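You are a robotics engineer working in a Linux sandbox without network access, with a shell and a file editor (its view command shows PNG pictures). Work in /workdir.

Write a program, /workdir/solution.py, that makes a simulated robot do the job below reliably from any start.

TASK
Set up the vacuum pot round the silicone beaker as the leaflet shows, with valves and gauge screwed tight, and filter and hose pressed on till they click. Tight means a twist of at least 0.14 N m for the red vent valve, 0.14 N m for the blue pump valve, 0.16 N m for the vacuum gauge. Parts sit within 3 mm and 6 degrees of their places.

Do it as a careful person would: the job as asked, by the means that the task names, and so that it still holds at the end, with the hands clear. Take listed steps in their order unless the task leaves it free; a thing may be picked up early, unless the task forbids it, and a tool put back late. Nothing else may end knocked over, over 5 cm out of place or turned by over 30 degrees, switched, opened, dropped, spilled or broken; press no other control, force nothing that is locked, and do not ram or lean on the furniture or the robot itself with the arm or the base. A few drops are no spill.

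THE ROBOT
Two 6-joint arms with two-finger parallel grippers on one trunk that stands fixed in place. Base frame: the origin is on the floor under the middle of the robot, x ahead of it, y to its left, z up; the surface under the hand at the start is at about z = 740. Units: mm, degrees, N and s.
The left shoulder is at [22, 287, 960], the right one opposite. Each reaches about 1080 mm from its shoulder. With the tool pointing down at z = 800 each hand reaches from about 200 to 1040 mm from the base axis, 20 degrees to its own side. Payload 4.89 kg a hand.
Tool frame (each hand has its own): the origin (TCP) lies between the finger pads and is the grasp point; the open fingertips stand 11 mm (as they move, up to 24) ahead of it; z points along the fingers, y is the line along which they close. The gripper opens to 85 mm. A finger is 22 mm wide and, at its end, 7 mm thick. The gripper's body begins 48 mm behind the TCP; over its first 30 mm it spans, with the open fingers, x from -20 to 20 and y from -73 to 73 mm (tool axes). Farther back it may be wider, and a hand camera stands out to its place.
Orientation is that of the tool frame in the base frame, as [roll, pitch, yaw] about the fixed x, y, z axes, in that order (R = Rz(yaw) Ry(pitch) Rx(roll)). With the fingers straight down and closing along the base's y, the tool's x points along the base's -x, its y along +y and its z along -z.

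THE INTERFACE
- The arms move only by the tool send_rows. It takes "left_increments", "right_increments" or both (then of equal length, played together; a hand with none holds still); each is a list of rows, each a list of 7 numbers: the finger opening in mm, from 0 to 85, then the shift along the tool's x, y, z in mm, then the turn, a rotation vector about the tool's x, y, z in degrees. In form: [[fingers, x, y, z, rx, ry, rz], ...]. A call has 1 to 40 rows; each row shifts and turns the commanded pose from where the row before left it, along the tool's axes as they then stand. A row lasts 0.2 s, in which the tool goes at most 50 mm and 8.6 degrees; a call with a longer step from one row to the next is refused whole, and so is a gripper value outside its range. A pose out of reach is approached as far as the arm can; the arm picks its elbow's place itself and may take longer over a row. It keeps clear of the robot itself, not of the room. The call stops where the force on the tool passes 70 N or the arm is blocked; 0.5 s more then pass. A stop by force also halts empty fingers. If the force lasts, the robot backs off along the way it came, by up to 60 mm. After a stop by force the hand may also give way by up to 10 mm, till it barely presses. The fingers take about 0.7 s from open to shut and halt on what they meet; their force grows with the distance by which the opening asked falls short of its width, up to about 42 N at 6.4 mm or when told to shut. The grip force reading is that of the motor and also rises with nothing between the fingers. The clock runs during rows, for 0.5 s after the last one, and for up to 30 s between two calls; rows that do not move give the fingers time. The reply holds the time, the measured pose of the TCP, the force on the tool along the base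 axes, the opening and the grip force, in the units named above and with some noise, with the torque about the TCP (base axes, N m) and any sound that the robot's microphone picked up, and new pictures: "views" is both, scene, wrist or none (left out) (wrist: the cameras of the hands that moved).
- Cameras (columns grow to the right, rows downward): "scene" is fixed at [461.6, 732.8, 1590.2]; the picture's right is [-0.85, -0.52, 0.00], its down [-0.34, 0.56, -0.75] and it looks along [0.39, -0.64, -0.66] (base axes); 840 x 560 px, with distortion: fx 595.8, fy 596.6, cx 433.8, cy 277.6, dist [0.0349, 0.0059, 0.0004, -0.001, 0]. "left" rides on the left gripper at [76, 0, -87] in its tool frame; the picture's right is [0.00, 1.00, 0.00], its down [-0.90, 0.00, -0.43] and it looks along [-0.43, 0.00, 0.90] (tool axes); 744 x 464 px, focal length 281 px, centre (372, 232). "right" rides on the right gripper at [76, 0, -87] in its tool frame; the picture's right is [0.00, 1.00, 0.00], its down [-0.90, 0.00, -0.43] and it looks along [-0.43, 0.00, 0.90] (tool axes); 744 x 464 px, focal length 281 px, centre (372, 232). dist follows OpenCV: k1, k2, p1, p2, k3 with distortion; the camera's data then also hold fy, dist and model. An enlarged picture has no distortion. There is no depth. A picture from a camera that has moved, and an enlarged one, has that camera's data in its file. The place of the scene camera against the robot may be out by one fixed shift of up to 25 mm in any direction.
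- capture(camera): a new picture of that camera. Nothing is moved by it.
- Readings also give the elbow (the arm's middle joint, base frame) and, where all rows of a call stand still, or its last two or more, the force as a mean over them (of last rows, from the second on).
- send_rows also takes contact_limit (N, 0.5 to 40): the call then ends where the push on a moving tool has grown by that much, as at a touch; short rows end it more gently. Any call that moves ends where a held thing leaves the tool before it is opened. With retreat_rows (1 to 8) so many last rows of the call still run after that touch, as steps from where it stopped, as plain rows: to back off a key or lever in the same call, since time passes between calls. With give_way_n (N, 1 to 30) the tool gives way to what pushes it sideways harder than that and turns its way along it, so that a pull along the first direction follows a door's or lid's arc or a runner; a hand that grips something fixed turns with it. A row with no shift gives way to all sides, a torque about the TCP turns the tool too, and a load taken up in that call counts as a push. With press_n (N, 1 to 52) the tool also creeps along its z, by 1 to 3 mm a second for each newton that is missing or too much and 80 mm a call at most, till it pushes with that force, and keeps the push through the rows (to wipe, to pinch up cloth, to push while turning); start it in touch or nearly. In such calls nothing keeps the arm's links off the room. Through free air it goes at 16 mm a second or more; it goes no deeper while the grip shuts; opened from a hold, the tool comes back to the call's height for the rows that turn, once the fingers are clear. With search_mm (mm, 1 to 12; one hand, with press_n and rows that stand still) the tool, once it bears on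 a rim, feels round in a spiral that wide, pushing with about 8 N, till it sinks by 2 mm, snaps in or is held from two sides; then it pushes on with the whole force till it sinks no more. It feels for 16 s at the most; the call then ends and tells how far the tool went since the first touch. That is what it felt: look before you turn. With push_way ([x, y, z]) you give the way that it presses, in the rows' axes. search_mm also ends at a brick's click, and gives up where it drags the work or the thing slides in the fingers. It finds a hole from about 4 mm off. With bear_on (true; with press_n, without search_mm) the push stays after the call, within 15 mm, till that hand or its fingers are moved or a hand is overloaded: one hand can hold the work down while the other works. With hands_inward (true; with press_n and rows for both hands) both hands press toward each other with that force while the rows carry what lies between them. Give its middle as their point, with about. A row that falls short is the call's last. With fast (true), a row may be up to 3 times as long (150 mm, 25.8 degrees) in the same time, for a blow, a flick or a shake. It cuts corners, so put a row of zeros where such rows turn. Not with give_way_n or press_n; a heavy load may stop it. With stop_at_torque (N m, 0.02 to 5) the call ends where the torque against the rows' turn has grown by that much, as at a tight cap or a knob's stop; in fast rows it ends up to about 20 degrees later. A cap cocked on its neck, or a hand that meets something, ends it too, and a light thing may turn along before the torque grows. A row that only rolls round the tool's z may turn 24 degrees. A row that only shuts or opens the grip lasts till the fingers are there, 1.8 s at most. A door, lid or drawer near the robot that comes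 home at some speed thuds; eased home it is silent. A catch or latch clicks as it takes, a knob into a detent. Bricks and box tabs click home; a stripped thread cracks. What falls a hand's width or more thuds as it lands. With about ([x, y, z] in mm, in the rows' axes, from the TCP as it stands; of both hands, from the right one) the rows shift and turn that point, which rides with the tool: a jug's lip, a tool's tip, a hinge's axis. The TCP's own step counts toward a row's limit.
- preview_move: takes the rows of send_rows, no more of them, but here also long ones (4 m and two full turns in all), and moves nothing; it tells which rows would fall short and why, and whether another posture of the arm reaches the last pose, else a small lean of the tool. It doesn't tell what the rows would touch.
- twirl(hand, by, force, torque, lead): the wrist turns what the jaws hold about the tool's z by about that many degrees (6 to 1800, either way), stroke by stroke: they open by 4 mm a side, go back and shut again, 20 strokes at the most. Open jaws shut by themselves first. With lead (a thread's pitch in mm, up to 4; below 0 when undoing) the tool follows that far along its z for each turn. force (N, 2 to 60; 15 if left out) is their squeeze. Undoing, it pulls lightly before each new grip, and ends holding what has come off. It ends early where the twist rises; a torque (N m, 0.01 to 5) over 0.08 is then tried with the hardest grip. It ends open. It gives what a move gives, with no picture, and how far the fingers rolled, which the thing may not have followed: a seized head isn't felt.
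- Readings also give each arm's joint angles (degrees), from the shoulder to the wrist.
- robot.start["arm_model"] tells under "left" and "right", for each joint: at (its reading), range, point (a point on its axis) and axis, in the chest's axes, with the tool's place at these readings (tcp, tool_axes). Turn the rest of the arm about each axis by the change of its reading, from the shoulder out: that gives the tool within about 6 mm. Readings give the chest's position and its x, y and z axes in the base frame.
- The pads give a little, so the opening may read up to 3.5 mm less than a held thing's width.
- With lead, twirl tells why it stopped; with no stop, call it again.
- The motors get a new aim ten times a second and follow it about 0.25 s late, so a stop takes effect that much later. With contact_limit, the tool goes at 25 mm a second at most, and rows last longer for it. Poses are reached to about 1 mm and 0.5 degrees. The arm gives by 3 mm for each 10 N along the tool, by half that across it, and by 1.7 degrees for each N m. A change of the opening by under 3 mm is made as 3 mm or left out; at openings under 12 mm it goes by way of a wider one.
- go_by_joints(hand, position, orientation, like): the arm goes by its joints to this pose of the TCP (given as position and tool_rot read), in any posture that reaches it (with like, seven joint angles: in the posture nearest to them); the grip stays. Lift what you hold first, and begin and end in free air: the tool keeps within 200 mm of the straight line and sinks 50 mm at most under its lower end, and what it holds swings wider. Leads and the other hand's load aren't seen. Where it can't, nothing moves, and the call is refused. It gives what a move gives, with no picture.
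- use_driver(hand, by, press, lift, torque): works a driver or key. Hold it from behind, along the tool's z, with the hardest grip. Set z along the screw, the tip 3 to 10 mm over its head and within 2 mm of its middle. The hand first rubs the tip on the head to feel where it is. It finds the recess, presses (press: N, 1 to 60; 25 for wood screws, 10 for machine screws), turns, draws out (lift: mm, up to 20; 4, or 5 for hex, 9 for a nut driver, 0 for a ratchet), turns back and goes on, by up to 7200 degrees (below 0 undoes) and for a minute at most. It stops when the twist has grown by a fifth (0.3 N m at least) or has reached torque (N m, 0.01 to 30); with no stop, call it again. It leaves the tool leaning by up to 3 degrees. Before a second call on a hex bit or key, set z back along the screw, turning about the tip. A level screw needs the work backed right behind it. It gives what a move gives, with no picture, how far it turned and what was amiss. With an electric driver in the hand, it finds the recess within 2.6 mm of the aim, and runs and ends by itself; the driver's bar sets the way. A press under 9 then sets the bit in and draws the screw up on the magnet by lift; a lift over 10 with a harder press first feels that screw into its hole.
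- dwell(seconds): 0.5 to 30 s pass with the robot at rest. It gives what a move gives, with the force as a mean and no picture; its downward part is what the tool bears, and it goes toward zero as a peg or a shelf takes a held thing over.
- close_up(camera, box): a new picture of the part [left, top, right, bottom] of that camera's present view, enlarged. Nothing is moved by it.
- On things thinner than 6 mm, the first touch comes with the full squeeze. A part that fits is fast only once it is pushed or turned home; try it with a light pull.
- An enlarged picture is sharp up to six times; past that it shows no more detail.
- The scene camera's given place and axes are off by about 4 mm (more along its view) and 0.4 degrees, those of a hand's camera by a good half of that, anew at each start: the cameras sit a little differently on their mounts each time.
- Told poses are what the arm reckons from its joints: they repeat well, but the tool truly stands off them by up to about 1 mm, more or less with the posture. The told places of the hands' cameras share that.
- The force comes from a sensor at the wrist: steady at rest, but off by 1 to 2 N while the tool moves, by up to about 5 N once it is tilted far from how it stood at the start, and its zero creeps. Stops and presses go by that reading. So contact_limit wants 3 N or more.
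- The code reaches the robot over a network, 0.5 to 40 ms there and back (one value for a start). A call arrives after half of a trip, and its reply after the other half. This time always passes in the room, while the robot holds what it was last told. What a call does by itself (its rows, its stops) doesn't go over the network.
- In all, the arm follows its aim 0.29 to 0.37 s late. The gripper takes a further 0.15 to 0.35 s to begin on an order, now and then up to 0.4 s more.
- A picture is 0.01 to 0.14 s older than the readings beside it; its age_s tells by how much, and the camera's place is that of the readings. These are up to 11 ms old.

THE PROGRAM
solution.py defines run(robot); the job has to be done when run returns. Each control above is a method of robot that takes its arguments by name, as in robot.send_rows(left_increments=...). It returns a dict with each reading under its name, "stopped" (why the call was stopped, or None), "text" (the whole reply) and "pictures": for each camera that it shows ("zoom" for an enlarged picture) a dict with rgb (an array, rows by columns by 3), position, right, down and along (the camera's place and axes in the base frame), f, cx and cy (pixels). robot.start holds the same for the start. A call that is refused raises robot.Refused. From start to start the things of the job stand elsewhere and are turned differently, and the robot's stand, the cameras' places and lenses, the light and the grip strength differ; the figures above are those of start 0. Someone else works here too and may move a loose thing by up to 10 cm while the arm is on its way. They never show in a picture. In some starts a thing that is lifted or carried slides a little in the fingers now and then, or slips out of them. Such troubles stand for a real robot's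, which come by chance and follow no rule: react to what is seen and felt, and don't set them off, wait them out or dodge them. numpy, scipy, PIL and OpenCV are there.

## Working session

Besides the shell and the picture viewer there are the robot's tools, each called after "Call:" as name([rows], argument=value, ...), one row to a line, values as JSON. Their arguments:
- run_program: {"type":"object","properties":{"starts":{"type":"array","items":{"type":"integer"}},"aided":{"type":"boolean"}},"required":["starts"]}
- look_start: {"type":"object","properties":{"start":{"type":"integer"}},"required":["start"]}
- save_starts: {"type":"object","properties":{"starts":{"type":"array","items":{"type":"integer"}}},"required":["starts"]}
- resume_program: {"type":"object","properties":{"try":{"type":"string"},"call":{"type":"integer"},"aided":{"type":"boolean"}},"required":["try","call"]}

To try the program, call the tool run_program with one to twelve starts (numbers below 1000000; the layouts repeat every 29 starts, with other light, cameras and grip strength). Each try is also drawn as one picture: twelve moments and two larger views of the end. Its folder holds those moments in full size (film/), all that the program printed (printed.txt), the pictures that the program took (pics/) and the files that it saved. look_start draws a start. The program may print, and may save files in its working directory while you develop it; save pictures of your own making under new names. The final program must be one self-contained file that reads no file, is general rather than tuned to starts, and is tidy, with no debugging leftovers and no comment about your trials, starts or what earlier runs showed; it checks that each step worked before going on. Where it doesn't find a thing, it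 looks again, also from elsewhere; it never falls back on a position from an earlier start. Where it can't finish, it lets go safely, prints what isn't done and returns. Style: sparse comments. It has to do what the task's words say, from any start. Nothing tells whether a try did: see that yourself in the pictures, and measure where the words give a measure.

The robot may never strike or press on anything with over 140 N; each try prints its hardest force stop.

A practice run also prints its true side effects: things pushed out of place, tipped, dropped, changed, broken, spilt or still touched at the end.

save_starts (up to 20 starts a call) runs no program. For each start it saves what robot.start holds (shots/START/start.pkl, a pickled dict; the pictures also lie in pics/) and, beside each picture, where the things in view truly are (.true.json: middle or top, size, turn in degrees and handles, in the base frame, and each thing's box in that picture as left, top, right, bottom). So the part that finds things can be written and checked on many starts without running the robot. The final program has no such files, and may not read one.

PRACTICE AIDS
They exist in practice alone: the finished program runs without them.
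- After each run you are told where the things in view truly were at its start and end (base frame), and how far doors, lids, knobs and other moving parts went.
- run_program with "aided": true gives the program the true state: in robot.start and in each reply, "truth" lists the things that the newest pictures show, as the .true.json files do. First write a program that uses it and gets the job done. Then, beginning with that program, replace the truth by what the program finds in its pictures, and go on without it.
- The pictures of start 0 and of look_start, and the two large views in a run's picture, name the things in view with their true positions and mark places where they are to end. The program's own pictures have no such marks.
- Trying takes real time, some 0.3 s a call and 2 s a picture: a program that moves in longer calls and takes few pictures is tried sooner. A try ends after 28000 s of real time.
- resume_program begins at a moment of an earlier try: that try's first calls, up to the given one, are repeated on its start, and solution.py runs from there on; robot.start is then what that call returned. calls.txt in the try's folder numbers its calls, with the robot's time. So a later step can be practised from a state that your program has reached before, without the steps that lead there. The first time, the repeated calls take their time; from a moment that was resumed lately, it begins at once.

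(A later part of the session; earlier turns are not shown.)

```bash
cd /workdir; cat src/f_scene.py src/g_plan.py
```

```text
# ---------------------------------------------------------------- what is known of the table

class Scene:
    def __init__(self):
        self.table = None
        self.poses, self.scores = {}, {}
        self.built, self.first_places, self.last_places = [], {}, {}
        self.stack_lost, self.doubt = False, None
        self.busy, self.blue, self.large = np.zeros((3, *GRID.shape[:2]), bool)
        self.tall, self.low, self.hose = NO_SPHERES, None, None

    def things(self, without=(), least=0.0):
        return [(SHAPES[name], T) for name, T in self.poses.items() if name not in without and self.scores[name] >= least]

    def spheres(self, without=()):
        return np.vstack([self.tall] + [spheres_of(name, T) for name, T in self.poses.items() if name not in without])

    def loose(self):
        return [name for name in self.poses if name not in (*self.built, "pot")]

    def sure_of(self, name):
        return self.scores.get(name, 0) >= SURE

    def seat(self, name):
        support, place = SEATS[name]
        return apply(self.poses[support], place)

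    def levels(self, name):
        """The heights at which the part may rest: the table's and, once it has been moved, the lid's and its seat's."""
        yield self.table
        if name in self.last_places and name in SEATS and SEATS[name][0] in ("pot", *self.built):
            if "lid" in self.built:
                yield self.poses["lid"][2, 3] + SHAPES["lid"][0].b[2]
            yield self.seat(name)[2]

    def note(self, name, fit):
        """Takes a part's new pose; what is built on it goes along."""
        for rider in self.built:
            if SEATS[rider][0] == name:
                self.note(rider, Fit(fit.pose @ np.linalg.inv(self.poses[name]) @ self.poses[rider], self.scores[rider]))
        self.poses[name], self.scores[name] = fit.pose, fit.score

    def forget(self, name):
        self.last_places[name] = self.poses.pop(name)[:2, 3]
        del self.scores[name]

    def search(self, camera, view, name, level, others):
        """The best fit among the places in the view where the part may rest, each looked at closely."""
        allowed, filled = np.ones(GRID.shape[:2], bool), []
        if level == self.table:
            for solids, T in others:
                filled.append(([replace(solid, bore=solid.bore * (solid.bore > 75 > solid.b[2]), opaque=True) for solid in solids], T))
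                if min(radius_of(name), max(solid.rb for solid in solids)) > 80:
                    allowed &= distances_from(T[:3, 3]) > 100
        elif level in self.levels(name):
            allowed &= distances_from(self.poses["pot"][:3, 3]) < radius_of("pot")
        if level == self.table and radius_of(name) < 50:
            seen, wood = top_view(view, level, [])
            allowed &= (mean_within(wood, 50) > 0.3 * mean_within(seen, 50)) & (self.large == 0)
        found = best([])
        for guesses in guesses_of(view, name, level, allowed):
            centre = np.mean([middle_of(name, T) for T in guesses], 0)
            if radius_of(name) > 80 or view.sees(np.array([[*centre[:2], level + 9]]), filled, hand=False)[0]:
                around = np.vstack([points_round(name, T, 8) for T in guesses])
                fit = best_guess(camera.look(around), name, guesses, others)
                if level == self.table or radius_of(name) > 80 or self.has_room(name, fit.pose):
                    found = best([found, fit])
                if found.score >= CLEAR:
                    break
        return found

    def has_room(self, name, T):
        spheres = self.spheres([name])
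        return (np.linalg.norm(spheres[:, :3] - middle_of(name, T), axis=1) - spheres[:, 3]).min() > 1.5

    def find(self, camera, view, names):
        """Searches the view for those of the parts that haven't shown clearly yet."""
        for name in names:
            if self.scores.get(name, 0) < CLEAR:
                fit = best([])
                for level in self.levels(name):
                    if fit.score < CLEAR:
                        fit = best([fit, self.search(camera, view, name, level, self.things([name], 0.4))])
                if fit.score > max(LIKELY, self.scores.get(name, 0)):
                    self.note(name, fit)

    def resting_places(self, views, name, place, reach):
        """Fits for a part that has fallen near the place and may lean on something, the best first."""
        others, (_, *upper) = self.things([name]), self.levels(name)
        heights = np.arange(self.table + 8 if radius_of(name) > 80 else min(upper), max(upper) + 9, 8) if upper else []
        spots = np.vstack([points_of((distances_from(place) < reach) & (self.large == 0), self.table),
                           *(points_of(distances_from(self.poses["pot"][:3, 3]) < 110, height) for height in heights)])
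        guesses = tumbled_guesses(views, name, spots[::1 + len(spots) // 32000], others)
        standing = KDTree(np.vstack([spheres_of(each, self.poses[each])[:, :3] for each in ("pot", *self.built)]))
        possible = (T for T in guesses if (standing.query(spheres_of(name, T)[:, :3])[0] < 5).mean() < 0.03)
        return self.fit_fallen(views, name, islice(possible, 16))

    def fit_fallen(self, views, name, guesses):
        fits = [fit for T in guesses for fit in fit_tumbled(views, name, T, self.things([name]))]
        above = [fit for fit in fits if fit.pose[2, 3] - foot_height(name, fit.pose[:3, :3]) > self.table - 6]
        return sorted(above, key=lambda fit: -fit.score)

    def note_clutter(self, views, reach=np.inf):
        """Maps what lies on the table besides the parts, each place from the nearest view."""
        nearest = np.full(GRID.shape[:2], reach)
        for view in views:
            seen, wood = top_view(view, self.table, self.things())
            distance = np.where(seen, distances_from(view.eye), np.inf)
            self.busy = np.where(distance < nearest, ~wood, self.busy)
            self.blue = np.where(distance < nearest, paint_map(view, "blue", self.table) > 0.5, self.blue)
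            nearest = np.minimum(distance, nearest)
        for name, T in self.poses.items():
            self.busy &= distances_from(middle_of(name, T)) > radius_of(name)
        self.large, low = large_and_small(self.busy)
        self.tall = walls_round(self.large, self.table, self.poses["pot"][0, 3])
        wide = cv2.morphologyEx(np.uint8(low), cv2.MORPH_OPEN, disc(10)) > 0
        self.low = np.vstack([points_of(low, self.table + 8), points_of(wide, self.table + 19)])
        self.hose = points_of(low & self.blue, self.table + 8)

    def hose_root(self):
        """About where the hose leaves the pump."""
        points = np.vstack([self.hose, self.poses["pot"][:3, 3] + 250 * X])
        return points[points[:, 0] > points[:, 0].max() - 20].mean(0)

    def winding(self, T):
        """How far the barb of a coupler at T is turned from the way to the pump; the hose tells the sense of a half turn."""
        direct, offsets = azimuth(self.hose_root() - T[:3, 3]), self.hose - T[:3, 3]
        angle, near = wrap(azimuth(T[:3, 0]) - direct), offsets[np.linalg.norm(offsets, axis=1) < 130]
        if abs(angle) > 140 and angle * (near @ heading(direct + 90)).sum() < 0:
            return angle - np.copysign(360, angle)
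        return angle

    def measure_table(self, views):
        """Sets the table's height by how the large parts show from several places."""
        fits = [fit_resting(views, name, self.poses[name], self.things([name]), rise=4)
                for name in ("pot", "gasket", "lid", "beaker") if name in self.poses]
        self.raise_table(np.median([fit.pose[2, 3] for fit in fits]) - self.table)

    def raise_table(self, rise):
        self.table += rise
        for name, T in self.poses.items():
            if not self.built or name not in ("pot", *self.built):
                self.poses[name] = shifted(T, rise * Z)


# ---------------------------------------------------------------- planning

STANDOFF, SHORT_STANDOFF, LONG_STANDOFF, LIFT = 50.0, 30.0, 110.0, 30.0
SWING = 8
HOSE_REACH = 460.0


@dataclass
class Hold:
    """Where along a part's axis the pads go, how low their tips reach, and the part's width there."""
    at: float
    floor: float
    width: float
    opening: float
    squeeze: float = 0.0


VALVE_STANDING, VALVE_LYING = Hold(27, 17, 26.8, 42), Hold(26, 2.5, 26.8, 42)
STANDING_HOLDS = {
    "beaker": Hold(70, 52, 55, 72, 50), "gasket": Hold(11, 4, 18, 36), "lid": Hold(27, 18.5, 31.4, 50),
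    "red valve": VALVE_STANDING, "blue valve": VALVE_STANDING, "gauge": Hold(29, 21, 46.6, 62),
    "filter": Hold(12, 4, 18.7, 34), "coupler": Hold(20, 8, 18.7, 34)}
LYING_HOLDS = {
    "beaker": Hold(64, 12, 54, 72, 49), "red valve": VALVE_LYING, "blue valve": VALVE_LYING, "gauge": Hold(29, 5, 46.6, 62),
    "filter": Hold(13, 2.5, 18.7, 32), "coupler": Hold(10.3, 2.5, 18.7, 32)}
# How far along its axis a lying part may be taken from the best place, where room is short.
SLIDES = {"beaker": (12, -20, -40), "red valve": (-9, 9), "blue valve": (-9, 9), "filter": (8, 15), "coupler": (-4, -7)}


@dataclass
class Grasp:
    tool: np.ndarray
    hold: Hold
    cost: float


@dataclass
class Plan:
    cost: float
    arm: Arm = None
    grasp: Grasp = None
    goal: np.ndarray = None
    final: bool = True
    second: "Plan" = None  # for the other hand, which takes the part over at the goal


def pinch(R, point, floor, width):
    """The tool's pose with the pads' middle through point and their lowest corner at the height floor."""
    depth = (point[2] - floor - 11 * abs(R[2, 0])) / -R[2, 2]
    return pose(R, point + (depth - fingertip(width)) * R[:, 2])


def grasps_of(name, T):
    return grasps_along(name, T) if stands(T) or name not in TILTS else grasps_across(name, T)


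def grasps_along(name, T):
    """Grasps that come from the part's top."""
    hold, directions = STANDING_HOLDS[name], range(0, 360, 180 if name == "coupler" else 15)
    for towards, lean, offset in product(directions, (0, 15, 30), (88, -88) if name == "gasket" else (0,)):
        point = hold.at * Z + offset * heading(towards + 90)
        tool = T @ pinch(leaning(towards, lean), point, hold.floor, hold.width)
        yield Grasp(tool, hold, lean / 25)
        if name == "beaker":  # for one that stands against the pot's wall
            yield Grasp(shifted(tool, 6 * (Z + T[:3, :3] @ heading(towards))), replace(hold, opening=hold.width + 9), lean / 25 + 2)


def grasps_across(name, T):
    """Grasps from above for a part that lies or leans."""
    across, size, spheres = LYING_HOLDS[name], height_of(name), spheres_of(name, T)
    foot, axis, ground = T[:3, 3], T[:3, 2], T[2, 3] - foot_height(name, T[:3, :3])
    lengthways, rolls = Hold(size / 2, across.floor, size, size + 16), (0, -10, 10, -20, 20, -30, 30)[:3 if name in LYING else 7]
    for side, lean, high in product((0, 180, 90, -90), (0, 15, 30, 45), (True, False)):
        hold, towards = lengthways if side % 180 else across, azimuth(axis) + side
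        if (lean or high) and (hold is across or name in LYING):
            point = foot + hold.at * axis - 18 * (1 / np.cos(np.radians(lean)) - 1) * heading(towards) * (name in LYING)
            tool = pinch(leaning(towards, lean, high), point, max(ground + hold.floor, point[2] - 16), hold.width)
            cost = (hold is lengthways) + (45 - lean) / 90
            yield Grasp(tool, hold, cost)
            if "valve" in name:  # with the fingertips above the hose
                yield Grasp(shifted(tool, 6.5 * Z), hold, cost + 1.5)
            for slide, roll in product((0, *SLIDES.get(name, ())) if hold is across else (0,), rolls):
                slid = about(foot, roll * axis) @ shifted(tool, slide * axis + abs(roll) / 4 * (name in LYING) * Z)
                taper = 0.08 * slide * (name == "beaker")
                if (box_distance(apply(np.linalg.inv(slid), spheres[:, :3]), *hand_boxes(hold.width)[3]) - spheres[:, 3]).min() > 4:
                    narrow = Hold(hold.at + slide, hold.floor, hold.width + taper, hold.width + 7, hold.squeeze + taper)
                    yield Grasp(slid, narrow, cost + 1.5 + abs(slide) / 6 + abs(roll) / 20)


def second_grasps(giver, opening):
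    """Grasps on the top of a coupler that the giver holds by its foot, all in the coupler's frame."""
    hold = STANDING_HOLDS["coupler"]
    for towards, lean in product((0, 180), (0, 12, -12, 24, -24)):
        for floor in np.arange(17, 26 - abs(lean) / 8, 1.5):
            tool = pinch(leaning(towards, lean), 29 * Z, floor, hold.width)
            if all(hands_gap((giver, hold.width), (backed(tool, back), hold.opening)) > 0.5
                   and hands_gap((backed(giver, back), opening), (tool, hold.width)) > 0.5 for back in (0, 15, 40)):
                yield Grasp(tool, hold, (floor - 17) / 6 + abs(lean) / 20 + towards / 200)
                break


class Planner:
    def __init__(self, scene, arms):
        self.scene, self.arms = scene, arms
        self.failed, self.tried = [], []

    def other(self, arm):
        return self.arms[1 - self.arms.index(arm)]

    def room(self, arm, without=()):
        other = self.other(arm)
        return Room(self.scene.table, np.vstack([self.scene.spheres(without), other.spheres(other.parking)]))

    def effort(self, arm, tools, room, opening, lift, standoff=STANDOFF):
        """The cost of working at each of these poses; inf where the arm can't."""
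        needed = tools, backed(tools, standoff / 2), backed(tools, standoff), shifted(tools, lift * Z)
        cost = sum(map(arm.strain, needed)) / 4
        for T in needed:
            left = np.isfinite(cost)
            if left.any():
                gap = arm.clearance(T[left], room, opening, tips_to_table=20)
                cost[left] += np.where(gap > 1.0, 2 / gap.clip(1.0, 25), np.inf)
        return cost

    def clutter_cost(self, tool, opening):
        """How much hose or other low things lie under the fingers."""
        local = apply(np.linalg.inv(tool), self.scene.low)
        gaps = hand_distance(local[np.linalg.norm(local, axis=1) < 150], opening)
        return min(15.0, 0.7 * ramp(-gaps, -4, 2).sum())

    def picks(self, name, T):
        """Ways to take the part from this pose, the best first."""
        grasps, found = list(grasps_of(name, T)), []
        for arm in self.arms:
            room = self.room(arm, [name])
            for opening in {grasp.hold.opening for grasp in grasps}:
                group = [grasp for grasp in grasps if grasp.hold.opening == opening]
                tools = np.array([grasp.tool for grasp in group])
                for grasp, tool, cost in zip(group, tools, self.effort(arm, tools, room, opening, 0 if tumbled(name, T) else 70)):
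                    if np.isfinite(cost) and arm.clearance(tool[None], room, grasp.hold.width, tips_to_table=20)[0] > 0:
                        tried = sum(length((tool - other)[:3] * [40, 40, 40, 1]) < 25 for other in self.failed)
                        found.append(Plan(cost + grasp.cost + 3 * tried + self.clutter_cost(tool, opening), arm, grasp))
        return sorted(found, key=lambda plan: plan.cost)

    def goal_for(self, arm, name, start, T, opening, goals, costs, bound=np.inf):
        """The best of the goals for a part that is at T when the tool is at start."""
        tools = goals @ np.linalg.inv(T) @ start
        costs = costs + np.linalg.norm(turn_vector(tools[:, :3, :3] @ start[:3, :3].T), axis=1) / 360
        camera_height = tools[:, 2, :3] @ CAMERA_PLACE
        left = np.flatnonzero((costs < bound) & (tools[:, 2, 2] < 0.1) & (camera_height > -5))
        if not len(left):
            return np.inf, None
        room = self.room(arm, [name])
        costs = costs[left] + self.effort(arm, tools[left], room, opening, hover_of(name))
        for cost, i in sorted(zip(costs, left)):
            if cost < bound and (name != "coupler" or self.leads_hose(arm, start, T, shifted(goals[i], hover_of(name) * Z))):
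                return cost, goals[i]
        return np.inf, None

    def leads_hose(self, arm, start, T, goal):
        """Whether the coupler can go from T to the goal without a loop in the hose."""
        swing, in_hand = wrap(azimuth(goal[:3, 0]) - azimuth(T[:3, 0])), np.linalg.inv(start) @ T
        start, end, room = shifted(start, LIFT * Z), goal @ np.linalg.inv(in_hand), self.room(arm, ["coupler"])
        rolls = arm.solve(between(start, end, 15, 5))[0][:, 5]
        if abs(swing) > 170 or abs(self.scene.winding(T) + swing) > 125 or abs(np.diff(rolls)).max(initial=0) > 90:
            return False
        return arm.route(start, end, self.hose_detours(arm, start, end)[:12], room, 20, spheres_of("coupler", in_hand), False) is not None

    def hose_detours(self, arm, start, goal):
        """Stops for the coupler that don't pull on the hose and that draw it out from under the pot's handle."""
        scene, rising = self.scene, goal[2, 3] >= start[2, 3]
        turns = between(*((start, goal) if rising else (goal, start)), 15, 5)[:, :3, :3]
        low, high = sorted((start[:3, 3], goal[:3, 3]), key=lambda point: point[2])
        root, pot = scene.hose_root(), scene.poses["pot"][:3, 3]
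        bottom, top = np.maximum([low[2], high[2]], scene.table + 60)
        places = np.vstack([low] + [low + distance * heading(np.arange(0, 360, 30)) for distance in (60, 120, 180, 240)])
        places[:, 2] = top
        ways = np.linalg.norm(places[:, None] - [low, high, root], axis=2)
        costs = (ways[:, 0] + ways[:, 1]) / 150 + (ways[:, 2] - max(length(low - root), length(high - root), HOSE_REACH)).clip(0) / 10
        beside = scene.hose[np.linalg.norm((scene.hose - pot)[:, :2], axis=1) < 130] - pot
        if len(beside) and bottom < scene.table + 100:
            costs += 2 * ramp((pot - places) @ heading(azimuth(beside.mean(0))), -190, -100)
        found = []
        for first, last, height in [*product((0, 0.5), (0.5, 1), [bottom]), (0, 0, top), (0.5, 0.5, top), (1, 1, top)]:
            shares = np.int32(np.linspace(first, last, 5) * (len(turns) - 1))
            climbs = pose(turns[shares], places[:, None] - np.linspace(top - height, 0, 5)[:, None] * Z)
            strains = arm.strain(climbs.reshape(-1, 4, 4)).reshape(-1, 5).mean(1)
            found += zip(costs + strains + 0.3 * (height == top), climbs[:, [0, -1] if rising else [-1, 0]])
        direct = [[]] if length((high - low)[:2]) < 60 or bottom > scene.table + 100 else []
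        return direct + [list(stops) for cost, stops in sorted(found, key=lambda way: way[0]) if np.isfinite(cost)]

    def move(self, name, T, picks, goals, costs, bound=np.inf):
        """The best way to bring the part from T to one of the goals."""
        chosen = Plan(bound)
        for pick in picks:
            cost, goal = self.goal_for(pick.arm, name, pick.grasp.tool, T, pick.grasp.hold.opening, goals, costs + pick.cost, chosen.cost)
            if cost < chosen.cost:
                chosen = replace(pick, cost=cost, goal=goal)
        return chosen

    def meetings(self, T):
        """Poses in the air beside the pot for a coupler that lies at T, and what speaks against each."""
        scene, hinge = self.scene, heading(azimuth(T[:3, 2]) + 90)
        lid, root = scene.poses["lid"][:3, 3], scene.hose_root()
        far, way, up, yaw, rise = np.array(list(product((190, 260), range(0, 360, 24), (40, 110), range(-160, 161, 20), range(0, 91, 18)))).T
        points = lid + far[:, None] * heading(way) + up[:, None] * Z
        winding = abs(scene.winding(T) + yaw + wrap(azimuth(root - T[:3, 3]) - azimuth(root - points)))
        pull = (np.linalg.norm(points - root, axis=1) + 0.9 * winding - HOSE_REACH - 40).clip(0)
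        costs = winding / 120 + abs(yaw) / 240 + pull / 20 + (np.linalg.norm(points - T[:3, 3], axis=1) + far) / 600
        poses = pose(turn(np.outer(yaw, Z)) @ turn(-np.outer(rise, hinge)) @ T[:3, :3], points)
        return poses[winding < 125], costs[winding < 125]

    def can_meet(self, arm, tool, other_tool):
        """Whether the arm can come to the tool's pose while the other one stands at its own."""
        room = self.room(arm, ["coupler"])
        room.spheres = np.vstack([room.spheres, self.other(arm).spheres(other_tool)[:-4]])
        return arm.clearance(np.array([tool, backed(tool, LONG_STANDOFF)]), room, 40).min() > 15

    def hand_over(self, T, picks, bound):
        """The best way to lift the lying coupler with one hand and to put it on with the other."""
        (meetings, costs), (seats, seat_costs) = self.meetings(T), self.seats("coupler")
        ways, chosen = [], Plan(bound)
        for pick in islice((pick for pick in picks if pick.grasp.tool[:3, 2] @ T[:3, 2] > -0.3 and pick.grasp.hold.width < 25), 16):
            giver, taker, first = pick.arm, self.other(pick.arm), np.linalg.inv(T) @ pick.grasp.tool
            for grasp in second_grasps(first, pick.grasp.hold.opening):
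                total = costs + 2 + pick.cost + grasp.cost + (pick.grasp.tool[2, 0] < -0.1)
                onward = (seat_costs + taker.strain(shifted(seats @ grasp.tool, hover_of("coupler") * Z))).min()
                for arm, tools in ((giver, meetings @ first), (taker, meetings @ grasp.tool)):
                    total += arm.strain(tools) + arm.strain(backed(tools, LONG_STANDOFF)) + 0.5 * arm.side * tools[:, 1, 2] + 0.5
                ways += [(total[i] + onward, total[i], pick, grasp, meetings[i]) for i in np.argsort(total)[:12]]
        for least, cost, pick, grasp, M in sorted(ways, key=lambda way: way[0])[:150]:
            giver, taker, tools = pick.arm, self.other(pick.arm), (M @ np.linalg.inv(T) @ pick.grasp.tool, M @ grasp.tool)
            if least > chosen.cost - 1:
                break
            if self.can_meet(giver, *tools) and self.can_meet(taker, *tools[::-1]) and self.leads_hose(giver, pick.grasp.tool, T, M):
                cost, seat = self.goal_for(taker, "coupler", tools[1], M, grasp.hold.opening, seats, seat_costs + cost, chosen.cost)
                if cost < chosen.cost:
                    chosen = replace(pick, cost=cost, goal=M, second=Plan(cost, taker, grasp, seat))
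        return chosen

    def seats(self, name):
        """The poses in which the part may go on, and what speaks against each."""
        yaws = np.arange(0.0, 360, 15)
        costs = 0 * yaws
        if name == "lid":
            handles = azimuth(self.scene.poses["pot"][:3, 0]) + np.array([0, 180])
            wanted = azimuth(self.scene.hose_root() - self.scene.seat(name)) - 15
            yaws = handles[np.argsort(abs(wrap(handles - wanted)))[:1]]
            costs = np.zeros(1)
        elif name == "coupler":
            yaws = yaws[abs(wrap(yaws - 90)) > 20] + azimuth(self.scene.poses["lid"][:3, 1])
            span = self.scene.hose_root() - self.scene.seat(name)
            astray = abs(wrap(yaws - azimuth(span)))
            costs = np.r_[0, 0.7 + astray[1:] / 90] + (length(span) + 0.9 * astray - HOSE_REACH - 40).clip(0) / 20
        return upright(self.scene.seat(name), yaws), costs

    def free_spots(self, name):
        """Bare places on the table among the things, each with room round it."""
        scene = self.scene
        spheres = scene.spheres([name])
        points = np.float32([T[:2, 3] for T in scene.poses.values()] + list(scene.first_places.values()))
        cells = np.zeros(GRID.shape[:2], np.uint8)
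        cv2.fillConvexPoly(cells, cv2.convexHull(np.int32((points - GRID[0, 0, :2]) / CELL)[:, ::-1].copy()), 1)
        own = distances_from(scene.first_places[name]) < 10 if name in scene.first_places else False
        free = 1 - cv2.morphologyEx(np.uint8(scene.busy), cv2.MORPH_OPEN, disc(2))
        for x, y, _, radius in spheres:
            cv2.circle(free, (round((y - GRID[0, 0, 1]) / CELL), round((x - GRID[0, 0, 0]) / CELL)), round(radius / CELL), 0, -1)
        spare = CELL * cv2.distanceTransform(free, cv2.DIST_L2, 5) * (cv2.erode(cells, disc(24)) | own)
        spare += 8 * own - max(radius_of(name), height_of(name) / 2)
        reach = np.min([distances_from(arm.base) for arm in self.arms], 0)
        away = distances_from(scene.poses[name][:3, 3])
        if name == "coupler":
            spare *= distances_from(scene.hose_root()) < HOSE_REACH
        values = 400 + spare.clip(0, 50) - 0.2 * (reach - 700).clip(0) - (0.3 if name == "coupler" else 0.1) * away
        return peaks(values * (spare > 8), scene.table, 0, 8, apart=80)

    @staticmethod
    def put_downs(name, T, spot):
        """Poses at a spot on the table for a part that rests as in T; one that has tumbled is raised or laid down."""
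        tilt, hinge = angle_between(T[:3, 2], Z), heading(azimuth(T[:3, 2]) + 90)
        rises = [tilt - new for new in (0, *TILTS.get(name, ()))] if tumbled(name, T) else [0]
        return [laid(name, turn(yaw * Z) @ turn(-rise * hinge) @ T[:3, :3], spot, height_of(name) / 2)
                for rise in rises for yaw in range(0, 360, 45)]

    def bring(self, name):
        """A plan that brings the part to its seat or, failing that, to a better place on the table."""
        T, seats, detour = self.scene.poses[name], self.seats(name), 14.0 if name == "coupler" else 4.0
        picks = self.picks(name, T)
        chosen = Plan(np.inf) if tumbled(name, T) else self.move(name, T, picks, *seats)
        if name == "coupler" and not stands(T) and chosen.cost > 5:
            chosen = min(chosen, self.hand_over(T, picks, chosen.cost), key=lambda plan: plan.cost)
        for spot in self.free_spots(name) if chosen.cost > detour + 2 else ():
            for goal in self.put_downs(name, T, spot):
                first = self.move(name, T, picks, goal[None], np.array([detour]), chosen.cost)
                if first.arm and distance_between(name, T, goal) > 25:
                    # The hose turns the coupler part of the way back.
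                    back = 0.35 * (name == "coupler") * wrap(azimuth(T[:3, 0]) - azimuth(goal[:3, 0]))
                    left, bound = about(middle_of(name, goal), back * Z) @ goal, min(3 * detour, chosen.cost - first.cost)
                    onward = (3 * detour + angle_between(left[:3, 2], Z) / 20 if tumbled(name, left)
                              else self.move(name, left, self.picks(name, left), *seats, bound).cost)
                    if first.cost + abs(back) / 40 + onward < chosen.cost - 0.01:
                        chosen = replace(first, cost=first.cost + abs(back) / 40 + onward, final=False)
            if chosen.cost < detour + 4:
                break
        if not chosen.arm:
            self.scene.doubt = T[:2, 3]
            raise Trouble(f"no way to take the {name}")
        return chosen

    def stroke(self, name, tool_at, opening, counts):
        """The arm and its best run of clear poses clockwise round the part, as from the part's foot."""
        runs, round_axis = [], upright(0 * Z, np.arange(0.0, -720, -SWING))
        for arm, lean in product(self.arms, (0, 12, 25)):
            tools = round_axis @ tool_at(lean)
            cost = self.effort(arm, shifted(tools, self.scene.poses[name][:3, 3]), self.room(arm, [name]), opening, 10, SHORT_STANDOFF)
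            cost += 0.3 * arm.parked + lean / 8 + self.tried.count((name, arm, lean))
            for count in counts:
                means = np.convolve(cost, np.ones(count), "valid") / count
                first = means.argmin()
                runs.append((means[first] + counts[0] / count, arm, lean, tools[first:first + count]))
        cost, arm, lean, tools = min(runs, key=lambda run: run[0])
        self.tried.append((name, arm, lean))
        if not np.isfinite(cost):
            raise Trouble(f"no way to get at the {name}")
        return arm, tools


def hover_of(name):
    return 125.0 if name == "beaker" else 70.0
```

```bash
cd /workdir; sed -n 1,330p src/h_job.py
```

```text
# ---------------------------------------------------------------- the job

SURVEY_HEIGHT = 1290.0
VIEWPOINTS = [(740, 460), (740, 230), (740, -30), (740, -260), (820, -130), (650, -130), (650, 110), (820, 110), (680, 350)]
PITCH, FREE_TURN = 1.35, 950  # the thread runs free for at least this many degrees
TWISTS = {"red valve": 0.22, "blue valve": 0.22, "gauge": 0.24}
PUSH_FITS = ("filter", "coupler")


@dataclass
class Landing:
    rest: float  # height of the part's foot over its seat when it is just set on
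    missed: float  # and when it has missed
    sink: float  # this far below a miss it is surely on
    spacing: float
    beside: float = 0.0  # this far off the middle it surely stands on top of the stud or nipple


LANDINGS = {"beaker": Landing(0, 9.5, 5.2, 2.2), "gasket": Landing(0, 7, 3.8, 2.2), "lid": Landing(0, 7, 3.8, 2.2),
            **dict.fromkeys(TWISTS, Landing(4.2, 7.8, 2.0, 1.3, 3.5)), **dict.fromkeys(PUSH_FITS, Landing(3, 14, 2.4, 2.0, 7))}


@dataclass
class Held:
    name: str
    arm: Arm
    hold: Hold
    in_hand: np.ndarray
    origin: np.ndarray
    shown: np.ndarray = None

    @property
    def pose(self):
        return self.arm.pose @ self.in_hand

    def tool_for(self, T):
        return T @ np.linalg.inv(self.in_hand)

    def fit(self, view, T):
        """Fits the part with the freedom that it has between the pads."""
        tool, axis, small = self.arm.pose, T[:3, 2], self.name in LYING
        across, pivot = tool[:3, 1], apply(tool, (fingertip(self.hold.width) - 7) * Z)
        sight = unit(pivot - view.eye)
        along = unit(np.cross(across, axis)) if abs(across @ axis) < 0.7 else tool[:3, 0]
        if small:  # too small to show its distance
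            along = unit(np.cross(across, sight if abs(sight @ axis) > 0.79 else along))
        frame = np.c_[along, across, np.cross(along, across)]

        def fitted(T, play):
            spread = [play, 0.5, 0.2, 0.5, 0.4 * play, 0.5] if small else [play, 0.5, play, 2 if self.name == "gasket" else 0.5, 1.5 * play, 2]
            return fit_solids([view], SHAPES[self.name], T, spread, frame, pivot=pivot)

        near, far = fitted(fitted(T, 1.2).pose, 1.2), fitted(fitted(T, 5).pose, 1.2)
        return far if far.score > near.score + 0.04 else near


class Job:
    def __init__(self, robot):
        self.arms = [Arm(robot, "left"), Arm(robot, "right")]
        self.cameras = {arm: Camera(arm) for arm in self.arms}
        self.scene = Scene()
        self.planner = Planner(self.scene, self.arms)
        self.held, self.done, self.clicked = None, [], {}

    # -------- moving

    def route(self, arm, goal):
        scene, other, opening = self.scene, self.planner.other(arm), max(arm.opening, arm.width)
        room = Room(SURVEY_HEIGHT - 280, other.spheres(other.aim))
        if scene.low is not None:
            room = Room(scene.table, np.vstack([scene.spheres(), room.spheres]))
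        if len(arm.load) and self.held.name == "coupler":
            return arm.route(arm.aim, goal, self.planner.hose_detours(arm, arm.aim, goal), room, opening, arm.load, False)
        return arm.route(arm.aim, goal, arm.detours(arm.aim, goal, room.table, len(arm.load)), room, opening, arm.load)

    def run_path(self, arm, path):
        if path is None:
            raise Trouble(f"no clear way for the {arm.name} arm")
        if not arm.play(path):
            raise Trouble(f"the {arm.name} arm stopped: {arm.reply['stopped']}")
        arm.settle()

    def park(self, arm):
        if not arm.parked:
            self.run_path(arm, self.route(arm, arm.parking))

    def go(self, arm, goal):
        self.park(self.planner.other(arm))
        self.run_path(arm, self.route(arm, goal))

    def let_go(self, arm, opening, standoff=STANDOFF):
        arm.grip(opening)
        arm.load, self.held = NO_SPHERES, None
        arm.line(backed(arm.aim, standoff), 12)
        arm.settle()

    # -------- looking

    def look_down(self, arm, eye, like):
        """Brings the empty hand's camera to eye, looking straight down, with the hand turned about as given."""
        self.park(self.planner.other(arm))
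        turns = np.array([leaning(towards, 25) for towards in range(0, 360, 15)])
        tools = pose(turns, eye - turns @ CAMERA_PLACE)
        costs = arm.strain(tools) + np.linalg.norm(turn_vector(turns @ like[:3, :3].T), axis=1) / 60
        for i in np.argsort(costs)[:min(4, np.isfinite(costs).sum())]:
            path = self.route(arm, tools[i])
            if path is not None:
                self.run_path(arm, path)
                return True
        return False

    def view_from(self, x, y):
        arm = self.arms[0 if y > 100 else 1]
        arm.opening, camera = 85.0, self.cameras[arm]
        if not self.look_down(arm, np.array([x, y, SURVEY_HEIGHT]), arm.parking):
            return camera, None
        if not camera.calibrated:
            camera.calibrate()
        return camera, camera.look()

    def survey(self):
        """Finds the table, the parts and what else is in the way."""
        scene, views = self.scene, []
        for count, (x, y) in enumerate(2 * VIEWPOINTS):
            if count >= 4 and all(map(scene.sure_of, SHAPES)) or count >= len(VIEWPOINTS) and len(scene.poses) == len(SHAPES):
                break
            camera, view = self.view_from(x, y)
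            if view is not None:
                views.append(view)
                scene.table = scene.table or table_height(camera, view)
                if scene.table:
                    scene.find(camera, view, SHAPES)
        if "pot" not in scene.poses:
            raise Trouble("the pot wasn't found")
        scene.measure_table(views)
        scene.first_places = {name: T[:2, 3] for name, T in scene.poses.items()}
        scene.note_clutter(views)

    def views_near(self, place):
        for x, y in sorted(VIEWPOINTS, key=lambda point: length(place - point)):
            camera, view = self.view_from(x, y)
            if view is not None:
                yield camera, view

    def review(self, place):
        """Takes a new look at what lies round a place."""
        scene = self.scene
        for camera, view in self.views_near(place):
            names = [name for name in scene.loose() if length(scene.poses[name][:2, 3] - place) < 200
                     and not tumbled(name, scene.poses[name])]
            for name in names:
                scene.note(name, fit_resting([view], name, scene.poses[name], scene.things([name])))
            scene.find(camera, view, names)
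            return scene.note_clutter([view], 300)

    def seek(self, name):
        """Looks for a lost part from above, first where it was last."""
        scene = self.scene
        place = scene.last_places.get(name, scene.poses["pot"][:2, 3])
        for reach in (170, 450) if name in scene.last_places and name not in LYING else ():
            fit = self.seek_tumbled(name, place, reach)
            if fit.score > max(SURE, scene.scores.get(name, 0)):
                scene.note(name, fit)
            if fit.score > (SURE + CLEAR) / 2:
                return
        for camera, view in self.views_near(place):
            scene.find(camera, view, [name])
            if scene.sure_of(name):
                return
        if name not in scene.poses:
            raise Lost(f"the {name} wasn't found")

    def seek_tumbled(self, name, place, reach):
        """Looks from three sides for a part that may have come to rest at any tilt."""
        scene = self.scene
        fits = scene.resting_places([view for _, view in islice(self.views_near(place), 3)], name, place, reach)
        if not fits or fits[0].score < LIKELY:
            return best([])
        around = points_round(name, fits[0].pose, 25)
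        views = [camera.look(around) for camera, _ in islice(self.views_near(fits[0].pose[:2, 3]), 3)]
        return best(scene.fit_fallen(views, name, [fit.pose for fit in fits[:4]]))

    def locate(self, arm, name):
        """Looks closely at a loose part before it is taken."""
        scene, camera = self.scene, self.cameras[arm]
        expected, others = scene.poses[name], scene.things([name])
        view = camera.look(points_round(name, expected, 12))
        rise = 2.0 if radius_of(name) > 25 or name in scene.last_places else 0.5
        fit = fit_resting([view], name, fit_resting([view], name, expected, others, rise=rise).pose, others, shift=2, rise=rise)
        if fit.score < (CLEAR if name in LYING else SURE):
            fit = best([fit, scene.search(camera, camera.look(), name, scene.table, others)])
        if fit.score < LIKELY:
            scene.forget(name)
            raise Moved(f"the {name} is gone from its place")
        if radius_of(name) > 25 and fit.score > SURE and name not in scene.last_places:
            scene.raise_table(np.clip(0.7 * (fit.pose[2, 3] - scene.table), -3, 3))
        scene.note(name, fit)
        if distance_between(name, expected, fit.pose) > 9:
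            raise Moved(f"the {name} has moved")
        return fit.pose

    def look_at_held(self):
        return self.cameras[self.held.arm].look(points_round(self.held.name, self.held.pose, 12))

    def see_held(self, view):
        """Follows the part if it has slid in the fingers since it last showed."""
        held = self.held
        before = held.arm.pose @ held.shown
        fit = held.fit(view, before)
        if fit.score < LIKELY:
            raise Trouble(f"the {held.name} doesn't show as it should in the fingers")
        points = SPHERES[held.name][:, :3]
        old, new = apply(before, points), apply(fit.pose, points)
        slide = np.linalg.norm(view.project(new) - view.project(old), axis=1) * view.depth(old) / view.focal
        if slide[view.sees(old, hand=False)].max(initial=0) > (1.6 if held.name in LYING else 1.0):
            shown = np.linalg.inv(held.arm.pose) @ fit.pose
            held.in_hand, held.shown = shown @ np.linalg.inv(held.shown) @ held.in_hand, shown
            held.arm.load = spheres_of(held.name, held.in_hand)

    def see_support(self, name, views):
        """Measures where the part's seat is."""
        scene, (support, place) = self.scene, SEATS[name]
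        in_view = [(SHAPES[self.held.name], self.held.pose)] if self.held else []
        base = "lid" if name in PUSH_FITS else support
        if name == "lid" and self.held:
            fit = fit_solids(views, GASKET_UNDER_LID, scene.poses[base], [3, 3, 0.5, 0, 0, 0], others=in_view)
            fit.score *= 1.4
        else:
            riders = [rider for rider in TWISTS if rider in self.done and base == "lid"]
            solids = SHAPES[base] + [replace(solid, a=solid.a + SEATS[rider][1], b=solid.b + SEATS[rider][1])
                                     for rider in riders for solid in SHAPES[rider]]
            fit = fit_solids(views, solids, scene.poses[base], [3, 3, 1, 0, 0, 3 * (base != "gasket")],
                             others=scene.things([base, *riders]) + in_view, pivot=scene.poses[base][:3, 3])
        if fit.score < 0.3:
            return False
        scene.note(base, fit)
        if base == "lid":
            T = scene.poses[support]
            near = [solid for solid in SHAPES[support] if length((solid.a - place)[:2]) < 1 and solid.rb < 30]
            fit = fit_solids(views, near, T, [0.7, 0.7, 0.5, 0, 0, 0], others=scene.things([support]) + in_view)
            if fit.score > LIKELY:
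                scene.note(support, fit)
        return True

    def find_stack(self, camera, view):
        """Searches the view for the pot, by what lies on top of it."""
        scene = self.scene
        top = next(name for name in ("lid", "gasket", "pot") if name == "pot" or name in scene.built)
        old = scene.poses[top]
        in_view = [(SHAPES[self.held.name], self.held.pose)] if self.held else []
        fit = scene.search(camera, view, top, old[2, 3], in_view)
        if fit.score < LIKELY:
            return False
        scene.note("pot", Fit(fit.pose @ np.linalg.inv(old) @ scene.poses["pot"], fit.score))
        if top == "gasket":
            guesses = [upright(scene.poses["pot"][:3, 3], yaw) for yaw in range(0, 180, 4)]
            scene.poses["pot"] = best_guess(view, "pot", guesses, scene.things(["pot"]) + in_view).pose
        return True

    def seek_stack(self):
        if not any(self.find_stack(camera, view) for camera, view in self.views_near(self.scene.poses["pot"][:2, 3])):
            raise Lost("the pot wasn't found")

    def inspect(self, name, views):
        """Checks that the part sits on its seat, and notes it as built if so."""
        scene, rest, missed = self.scene, LANDINGS[name].rest, LANDINGS[name].missed
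        if name != "gasket" and not self.see_support(name, views):
            raise Trouble(f"what the {name} sits on doesn't show")
        seat, others = scene.seat(name), scene.things([name])
        fit = fit_resting(views, name, scene.poses[name], others, shift=2, rise=2.5)
        offset = fit.pose[:3, 3] - seat
        highest = missed + 2 if name in TWISTS else (rest + missed) / 2 + 1
        sits = fit.score > 0.3 and length(offset[:2]) < (6 if radius_of(name) > 80 else 4) and offset[2] < highest
        if name in scene.built:
            scene.built.remove(name)
        if not sits:
            scene.note(name, fit) if fit.score > LIKELY else scene.forget(name)
            raise Trouble(f"the {name} doesn't sit right")
        height = np.clip(offset[2], 0, rest)
        level = upright(np.r_[middle_of(name, fit.pose)[:2], seat[2] + height], azimuth(fit.pose[:3, 0]))
        scene.note(name, fit_resting(views, name, level, others, shift=1))
        scene.built.append(name)

    # -------- handling

    def take(self, name, plan):
        scene, arm, hold = self.scene, plan.arm, plan.grasp.hold
        arm.opening = hold.opening
        self.go(arm, backed(plan.grasp.tool, STANDOFF))
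        expected, T = scene.poses[name], self.locate(arm, name)
        tool = resting(name, T) @ np.linalg.inv(resting(name, expected)) @ plan.grasp.tool
        self.planner.failed.append(tool)
        self.reach(arm, tool)
        if not -4 < arm.grip(hold.squeeze) - hold.width < 2.5:
            self.let_go(arm, hold.opening)
            scene.doubt = T[:2, 3]
            raise Trouble(f"the grip on the {name} has the wrong width")
        view = self.cameras[arm].look(points_round(name, T, 12))
        fit = fit_resting([view], name, T, scene.things([name]), shift=2, rise=0.2)
        T = fit.pose if fit.score > LIKELY else T
        self.held = Held(name, arm, hold, np.linalg.inv(arm.pose) @ T, T)
        self.held.shown = np.linalg.inv(arm.pose) @ self.held.fit(view, T).pose
        arm.load = spheres_of(name, self.held.in_hand)
        scene.forget(name)
        arm.sounds = ""
        arm.line(shifted(arm.aim, self.way_out(arm) if tumbled(name, T) else LIFT * Z), 8)
        self.check_grip()

    def way_out(self, arm):
        """The clearest straight line for lifting a part off what it leans on."""
        room, shares = self.planner.room(arm), np.linspace(0.1, 1, 10)[:, None]
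        ways = [90 * unit(Z + slope * heading(towards)) for slope in (0, 0.3, 1, 3) for towards in range(0, 360, 30)]
        return max(ways, key=lambda way: arm.clearance(shifted(arm.aim, shares * way), room, load=arm.load).clip(-50, 8).mean() + way[2] / 45)

    def reach(self, arm, tool):
        """Goes in along the fingers, feeling for anything in the way."""
        start = arm.aim
        stops = [start, backed(tool, length((start - tool)[:3, 3]) - 8), backed(tool, 12), tool]
        arm.play(np.concatenate([between(A, B, step, 3) for A, B, step in zip(stops, stops[1:], (4, 4, 2))]), contact_limit=6)
        if length((arm.pose - tool)[:3, 3]) > 3:
            arm.line(stops[1], 12)
            self.scene.doubt = tool[:2, 3]
            raise Trouble("something is in the fingers' way")

    def check_grip(self):
        if not self.holding():
            raise Trouble(f"the {self.held.name} has left the fingers")
```

```bash
cd /workdir; sed -n 331,609p src/h_job.py
```

```text
    def holding(self):
        held = self.held
        return held.arm.width > held.hold.width - 4 and "left the tool" not in held.arm.reply["text"]

    def carry(self, T):
        self.go(self.held.arm, self.held.tool_for(T))
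        self.check_grip()

    def lower(self, T, limit=4.5):
        """Lowers the held part towards T till it bears; tells how far above T it is then."""
        self.held.arm.line(self.held.tool_for(T), 1.2, contact_limit=limit)
        self.check_grip()
        return self.held.pose[2, 3] - T[2, 3]

    def put_down(self, goal):
        held, scene = self.held, self.scene
        self.carry(shifted(goal, LIFT * Z))
        with suppress(Trouble):
            self.see_held(self.look_at_held())
        held.arm.line(held.tool_for(shifted(goal, 8 * Z)), 4, contact_limit=6)
        self.lower(shifted(goal, -5 * Z))
        scene.note(held.name, Fit(goal, SURE))
        held.arm.grip(held.hold.width + 4)  # so close, the pads keep it from rolling off
        held.arm.rest(5)
        self.let_go(held.arm, held.hold.opening)
        if held.name == "coupler":
            scene.doubt = goal[:2, 3]

    def hand_over(self, plan):
        """Passes the held part to the other hand, which takes it by its top."""
        held, taker, wanted = self.held, plan.second.arm, plan.second.grasp
        self.carry(plan.goal)
        self.see_held(self.look_at_held())
        tools = [grasp.tool for grasp in second_grasps(np.linalg.inv(held.in_hand), held.hold.opening)
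                 if grasp.tool[:3, 0] @ wanted.tool[:3, 0] > 0]
        if not tools:
            raise Trouble(f"too little of the {held.name} stands out of the fingers")
        tool = held.pose @ min(tools, key=lambda tool: length((tool - wanted.tool)[:3, :3]))
        taker.opening = wanted.hold.opening
        self.run_path(taker, self.route(taker, backed(tool, LONG_STANDOFF)))
        self.reach(taker, tool)
        if not -4 < taker.grip(0) - wanted.hold.width < 2.5:
            taker.grip(wanted.hold.opening)
            taker.line(backed(tool, LONG_STANDOFF), 12)
            held.arm.rest()
            raise Trouble(f"the second grip on the {held.name} has the wrong width")
        in_hand = np.linalg.inv(taker.pose) @ held.pose
        self.let_go(held.arm, held.hold.opening, LONG_STANDOFF)
        standing = upright(np.r_[held.origin[:2, 3], self.scene.table], azimuth(held.origin[:3, 0]))
        self.held = Held(held.name, taker, wanted.hold, in_hand, standing, in_hand)
        taker.load, taker.sounds = spheres_of(held.name, in_hand), ""
        taker.rest()
        self.check_grip()
        self.see_held(self.look_at_held())

    def hover(self, name, goal):
        """Brings the held part just over its seat, by sight. Returns its pose on the seat."""
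        held, scene = self.held, self.scene
        arm, camera = held.arm, self.cameras[held.arm]
        for _ in range(3):
            self.carry(shifted(goal, hover_of(name) * Z))
            views = [camera.look()]
            self.see_held(views[0])
            if self.see_support(name, views):
                break
            if not self.find_stack(camera, views[0]):
                scene.stack_lost = True
                raise Trouble("the pot is gone from its place")
            cost, goal = self.planner.goal_for(arm, name, arm.pose, held.pose, held.hold.opening, *self.planner.seats(name))
            if not np.isfinite(cost):
                raise Trouble(f"no way to put the {name} on")
        else:
            raise Trouble(f"what the {name} goes on doesn't show")
        goal = pose(goal[:3, :3], scene.seat(name))
        arm.line(held.tool_for(shifted(goal, (hover_of(name) - 10) * Z)), 5)
        if not arm.line(held.tool_for(shifted(goal, (LANDINGS[name].missed + 9) * Z)), 5, contact_limit=8):
            raise Trouble(f"the {name} has met something on its way down")
        arm.settle()
        views.append(camera.look(np.vstack([points_round(name, T, 15) for T in (held.pose, goal)])))
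        self.see_held(views[1])
        self.see_support(name, views)
        return pose(goal[:3, :3], scene.seat(name))

    def touch(self, T, above, below):
        """Brings the held part over T and lowers it till it bears; tells its height over T."""
        arm, start = self.held.arm, self.held.tool_for(shifted(T, above * Z))
        clear = shifted(arm.aim, max(0, start[2, 3] - arm.aim[2, 3]) * Z)
        arm.play(np.concatenate([between(arm.aim, clear, 3, 3), between(clear, start, 3, 3)]))
        return self.lower(shifted(T, -below * Z)) - below

    def set_on(self, name, goal):
        """Lowers the held part onto its seat, feeling round if it misses."""
        landing, goal = LANDINGS[name], self.hover(name, goal)
        sight = azimuth(goal[:3, 3] - apply(self.held.arm.pose, CAMERA_PLACE))
        along, across, missed = heading(sight), heading(sight + 90), landing.missed
        if landing.beside:
            missed = self.touch(shifted(goal, landing.beside * across), missed + 9, 6)
        below = landing.missed - landing.rest + 5 - missed
        for i, j in sorted(product(range(-4, 5), repeat=2), key=lambda step: np.hypot(step[0] + 0.1, 1.8 * step[1]))[:27]:
            if self.touch(shifted(goal, landing.spacing * (i * along + j * across)), missed + 4, below) < missed - landing.sink:
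                return
        raise Trouble(f"the {name} doesn't go on")

    def push_on(self, arm):
        """Pushes the held part down its nipple, which leads it sideways."""
        home = arm.pose[2, 3] - (self.held.pose[2, 3] - self.scene.seat(self.held.name)[2])
        for limit, depth in ((10, 2), (25, 11)):
            arm.line(pose(arm.aim[:3, :3], np.r_[arm.pose[:2, 3], arm.aim[2, 3]]))
            if not arm.clicked:
                arm.line(shifted(arm.aim, (home - depth - arm.aim[2, 3]) * Z), 1.0, contact_limit=limit)

    def put_on(self, name):
        """Takes the part from the table and leaves it on its seat."""
        scene = self.scene
        if name not in scene.poses:
            self.seek(name)
        if scene.doubt is not None:
            self.review(scene.doubt)
            scene.doubt = None
        plan = self.planner.bring(name)
        self.take(name, plan)
        if plan.second:
            self.hand_over(plan)
            plan = plan.second
        if not plan.final:
            self.put_down(plan.goal)
            self.planner.failed.pop()
            raise Moved(f"the {name} now lies where it is easier to take")
        arm, held = plan.arm, self.held
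        self.set_on(name, plan.goal)
        if name in PUSH_FITS:
            self.push_on(arm)
            self.clicked[name] = arm.clicked
        scene.note(name, Fit(upright(scene.seat(name) + LANDINGS[name].rest * Z, azimuth(held.pose[:3, 0])), SURE))
        scene.built.append(name)
        self.let_go(arm, held.hold.opening)
        if name not in (*TWISTS, *PUSH_FITS):
            self.look_over(arm, name)

    def look_over(self, arm, name):
        scene, camera = self.scene, self.cameras[arm]
        views = [camera.look()]
        if self.look_down(arm, scene.seat(name) + (height_of(name) + 190) * Z, arm.aim):
            views.append(camera.look(points_round("pot", shifted(scene.poses["pot"], 90 * Z), 10)))
        self.inspect(name, views)

    def press(self, name):
        """Pushes the part home with the shut fingertips."""
        top = height_of(name) * Z

        def tool_at(lean):
            R = leaning(0, lean)
            return pose(R, top - R @ [-8 * (lean > 0), 0, fingertip(0)])

        arm, (tool,) = self.planner.stroke(name, tool_at, 0, [1])
        arm.opening = 0.0
        self.go(arm, backed(shifted(tool, self.scene.poses[name][:3, 3]), SHORT_STANDOFF))
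        if not self.see_support(name, [self.cameras[arm].look()]):
            raise Trouble(f"what the {name} sits on doesn't show")
        tool = shifted(tool, self.scene.poses[name][:3, 3])
        arm.line(shifted(tool, 8 * Z), 8)
        arm.sounds = ""
        met_nothing = arm.line(shifted(tool, -18 * Z), 1.0, contact_limit=38)
        arm.play(np.concatenate([between(arm.aim, shifted(tool, 8 * Z), 8, 3), between(shifted(tool, 8 * Z), backed(tool, SHORT_STANDOFF), 8, 3)]))
        self.clicked[name] = arm.clicked
        if met_nothing and not arm.clicked:
            self.scene.built.remove(name)
            self.scene.forget(name)
            raise Trouble(f"the {name} has come off")
        if not arm.clicked:
            arm.opening = 85.0
            self.look_over(arm, name)
            raise Trouble(f"the {name} hasn't clicked")

    def screw(self, name):
        """Turns the part down, stroke by stroke, till the wrist feels the twist asked for."""
        scene, hold = self.scene, STANDING_HOLDS[name]
        arm, tools = self.planner.stroke(name, lambda lean: pinch(leaning(0, lean), hold.at * Z, hold.floor, hold.width),
                                         hold.opening, [31, 25, 19, 13, 7])
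        arm.opening, views = hold.opening, []
        for tool in tools[[min(22, len(tools) - 1), 0]]:
            self.go(arm, backed(shifted(tool, scene.poses[name][:3, 3]), SHORT_STANDOFF))
            views.append(self.cameras[arm].look(points_round(name, scene.poses[name], 35)))
        self.inspect(name, views)
        foot, span = scene.poses[name][:3, 3], SWING * (len(tools) - 1)
        tools = shifted(tools, foot)
        self.reach(arm, tools[0])
        for turned in range(0, 2000, span):
            arm.rest()
            zero = arm.reading("wrist_torque")[2]
            if abs(arm.grip(0) - hold.width) > 3:
                self.let_go(arm, hold.opening, SHORT_STANDOFF)
                scene.built.remove(name)
                scene.forget(name)
                raise Trouble(f"the grip on the {name} has the wrong width")
            angles = np.array([a for a in range(0, span + 1, 2) if a % SWING == 0 or turned + a > FREE_TURN])
            if self.tighten(arm, name, foot, angles, zero):
                scene.poses[name] = upright(np.r_[foot[:2], scene.seat(name)[2]])
                return self.let_go(arm, hold.opening, SHORT_STANDOFF)
            arm.grip(hold.opening)
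            reached = np.linalg.norm((tools - arm.aim)[:, :3, :3], axis=(1, 2)).argmin()
            rolls = angle_between(tools[0, :3, 2], -Z) < 1
            arm.play(np.concatenate([between(arm.aim, tools[reached], 5, SWING), tools[reached::-2 if rolls else -1], tools[:1]]))
        self.let_go(arm, hold.opening, SHORT_STANDOFF)
        raise Trouble(f"the {name} doesn't get tight")

    def tighten(self, arm, name, foot, angles, zero):
        """One stroke, bearing down so that the lid stays put; tells whether the twist has reached its aim."""
        stroke = upright(foot - np.outer(1.2 + PITCH * angles / 360, Z), -angles) @ shifted(arm.aim, -foot)
        ran = arm.play(stroke, stop_at_torque=0.08)
        if not ran:
            arm.line(shifted(arm.aim, -2 * Z))
        for count in range(12):
            arm.rest()
            twist = arm.reading("wrist_torque")[2] - zero
            if twist >= TWISTS[name]:
                return True
            step = about(foot, -np.clip(40 * (TWISTS[name] - twist), 2, 4) * Z) @ arm.aim
            if twist < 0.08 and (ran or count > 3) or not arm.follows(np.array([arm.aim, step])) or not arm.play(step[None]):
                break
        return False

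    # -------- the steps

    def recover(self):
        """Empties the hand after a mishap."""
        held, scene = self.held, self.scene
        if held and not self.holding():
            scene.doubt = scene.last_places[held.name] = held.pose[:2, 3]
            held.arm.load, self.held = NO_SPHERES, None
        elif held:
            held.arm.line(shifted(held.arm.aim, 20 * Z), 6)
            self.put_down(held.origin)
        if scene.stack_lost:
            self.seek_stack()
            scene.stack_lost = False

    def mount(self, name):
        failures = 0
        while name not in self.done:
            try:
                self.recover()
                if name not in self.scene.built:
                    self.put_on(name)
                if name in TWISTS:
                    self.screw(name)
                elif name in PUSH_FITS and not self.clicked[name]:
                    self.press(name)
                self.done.append(name)
            except Trouble as trouble:
                print(f"{name}: {trouble}")
                failures += trouble.weight
                if failures > 12:
                    raise

    def finish(self):
        """Lets go of anything held and takes the hands away."""
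        try:
            self.recover()
        except Trouble:
            if self.held:
                self.held.arm.line(shifted(self.held.arm.aim, -300 * Z), 3, contact_limit=5)
                self.let_go(self.held.arm, self.held.hold.opening)
        for arm in self.arms:
            try:
                self.park(arm)
            except Trouble:
                arm.line(backed(arm.aim, STANDOFF), 10, contact_limit=10)


def run(robot):
    job = Job(robot)
    try:
        job.survey()
        for name in SEATS:
            job.mount(name)
    except (Trouble, robot.Refused) as trouble:
        print(f"Stopped, as {trouble}. Not done: {', '.join(name for name in SEATS if name not in job.done)}.")
    job.finish()
```

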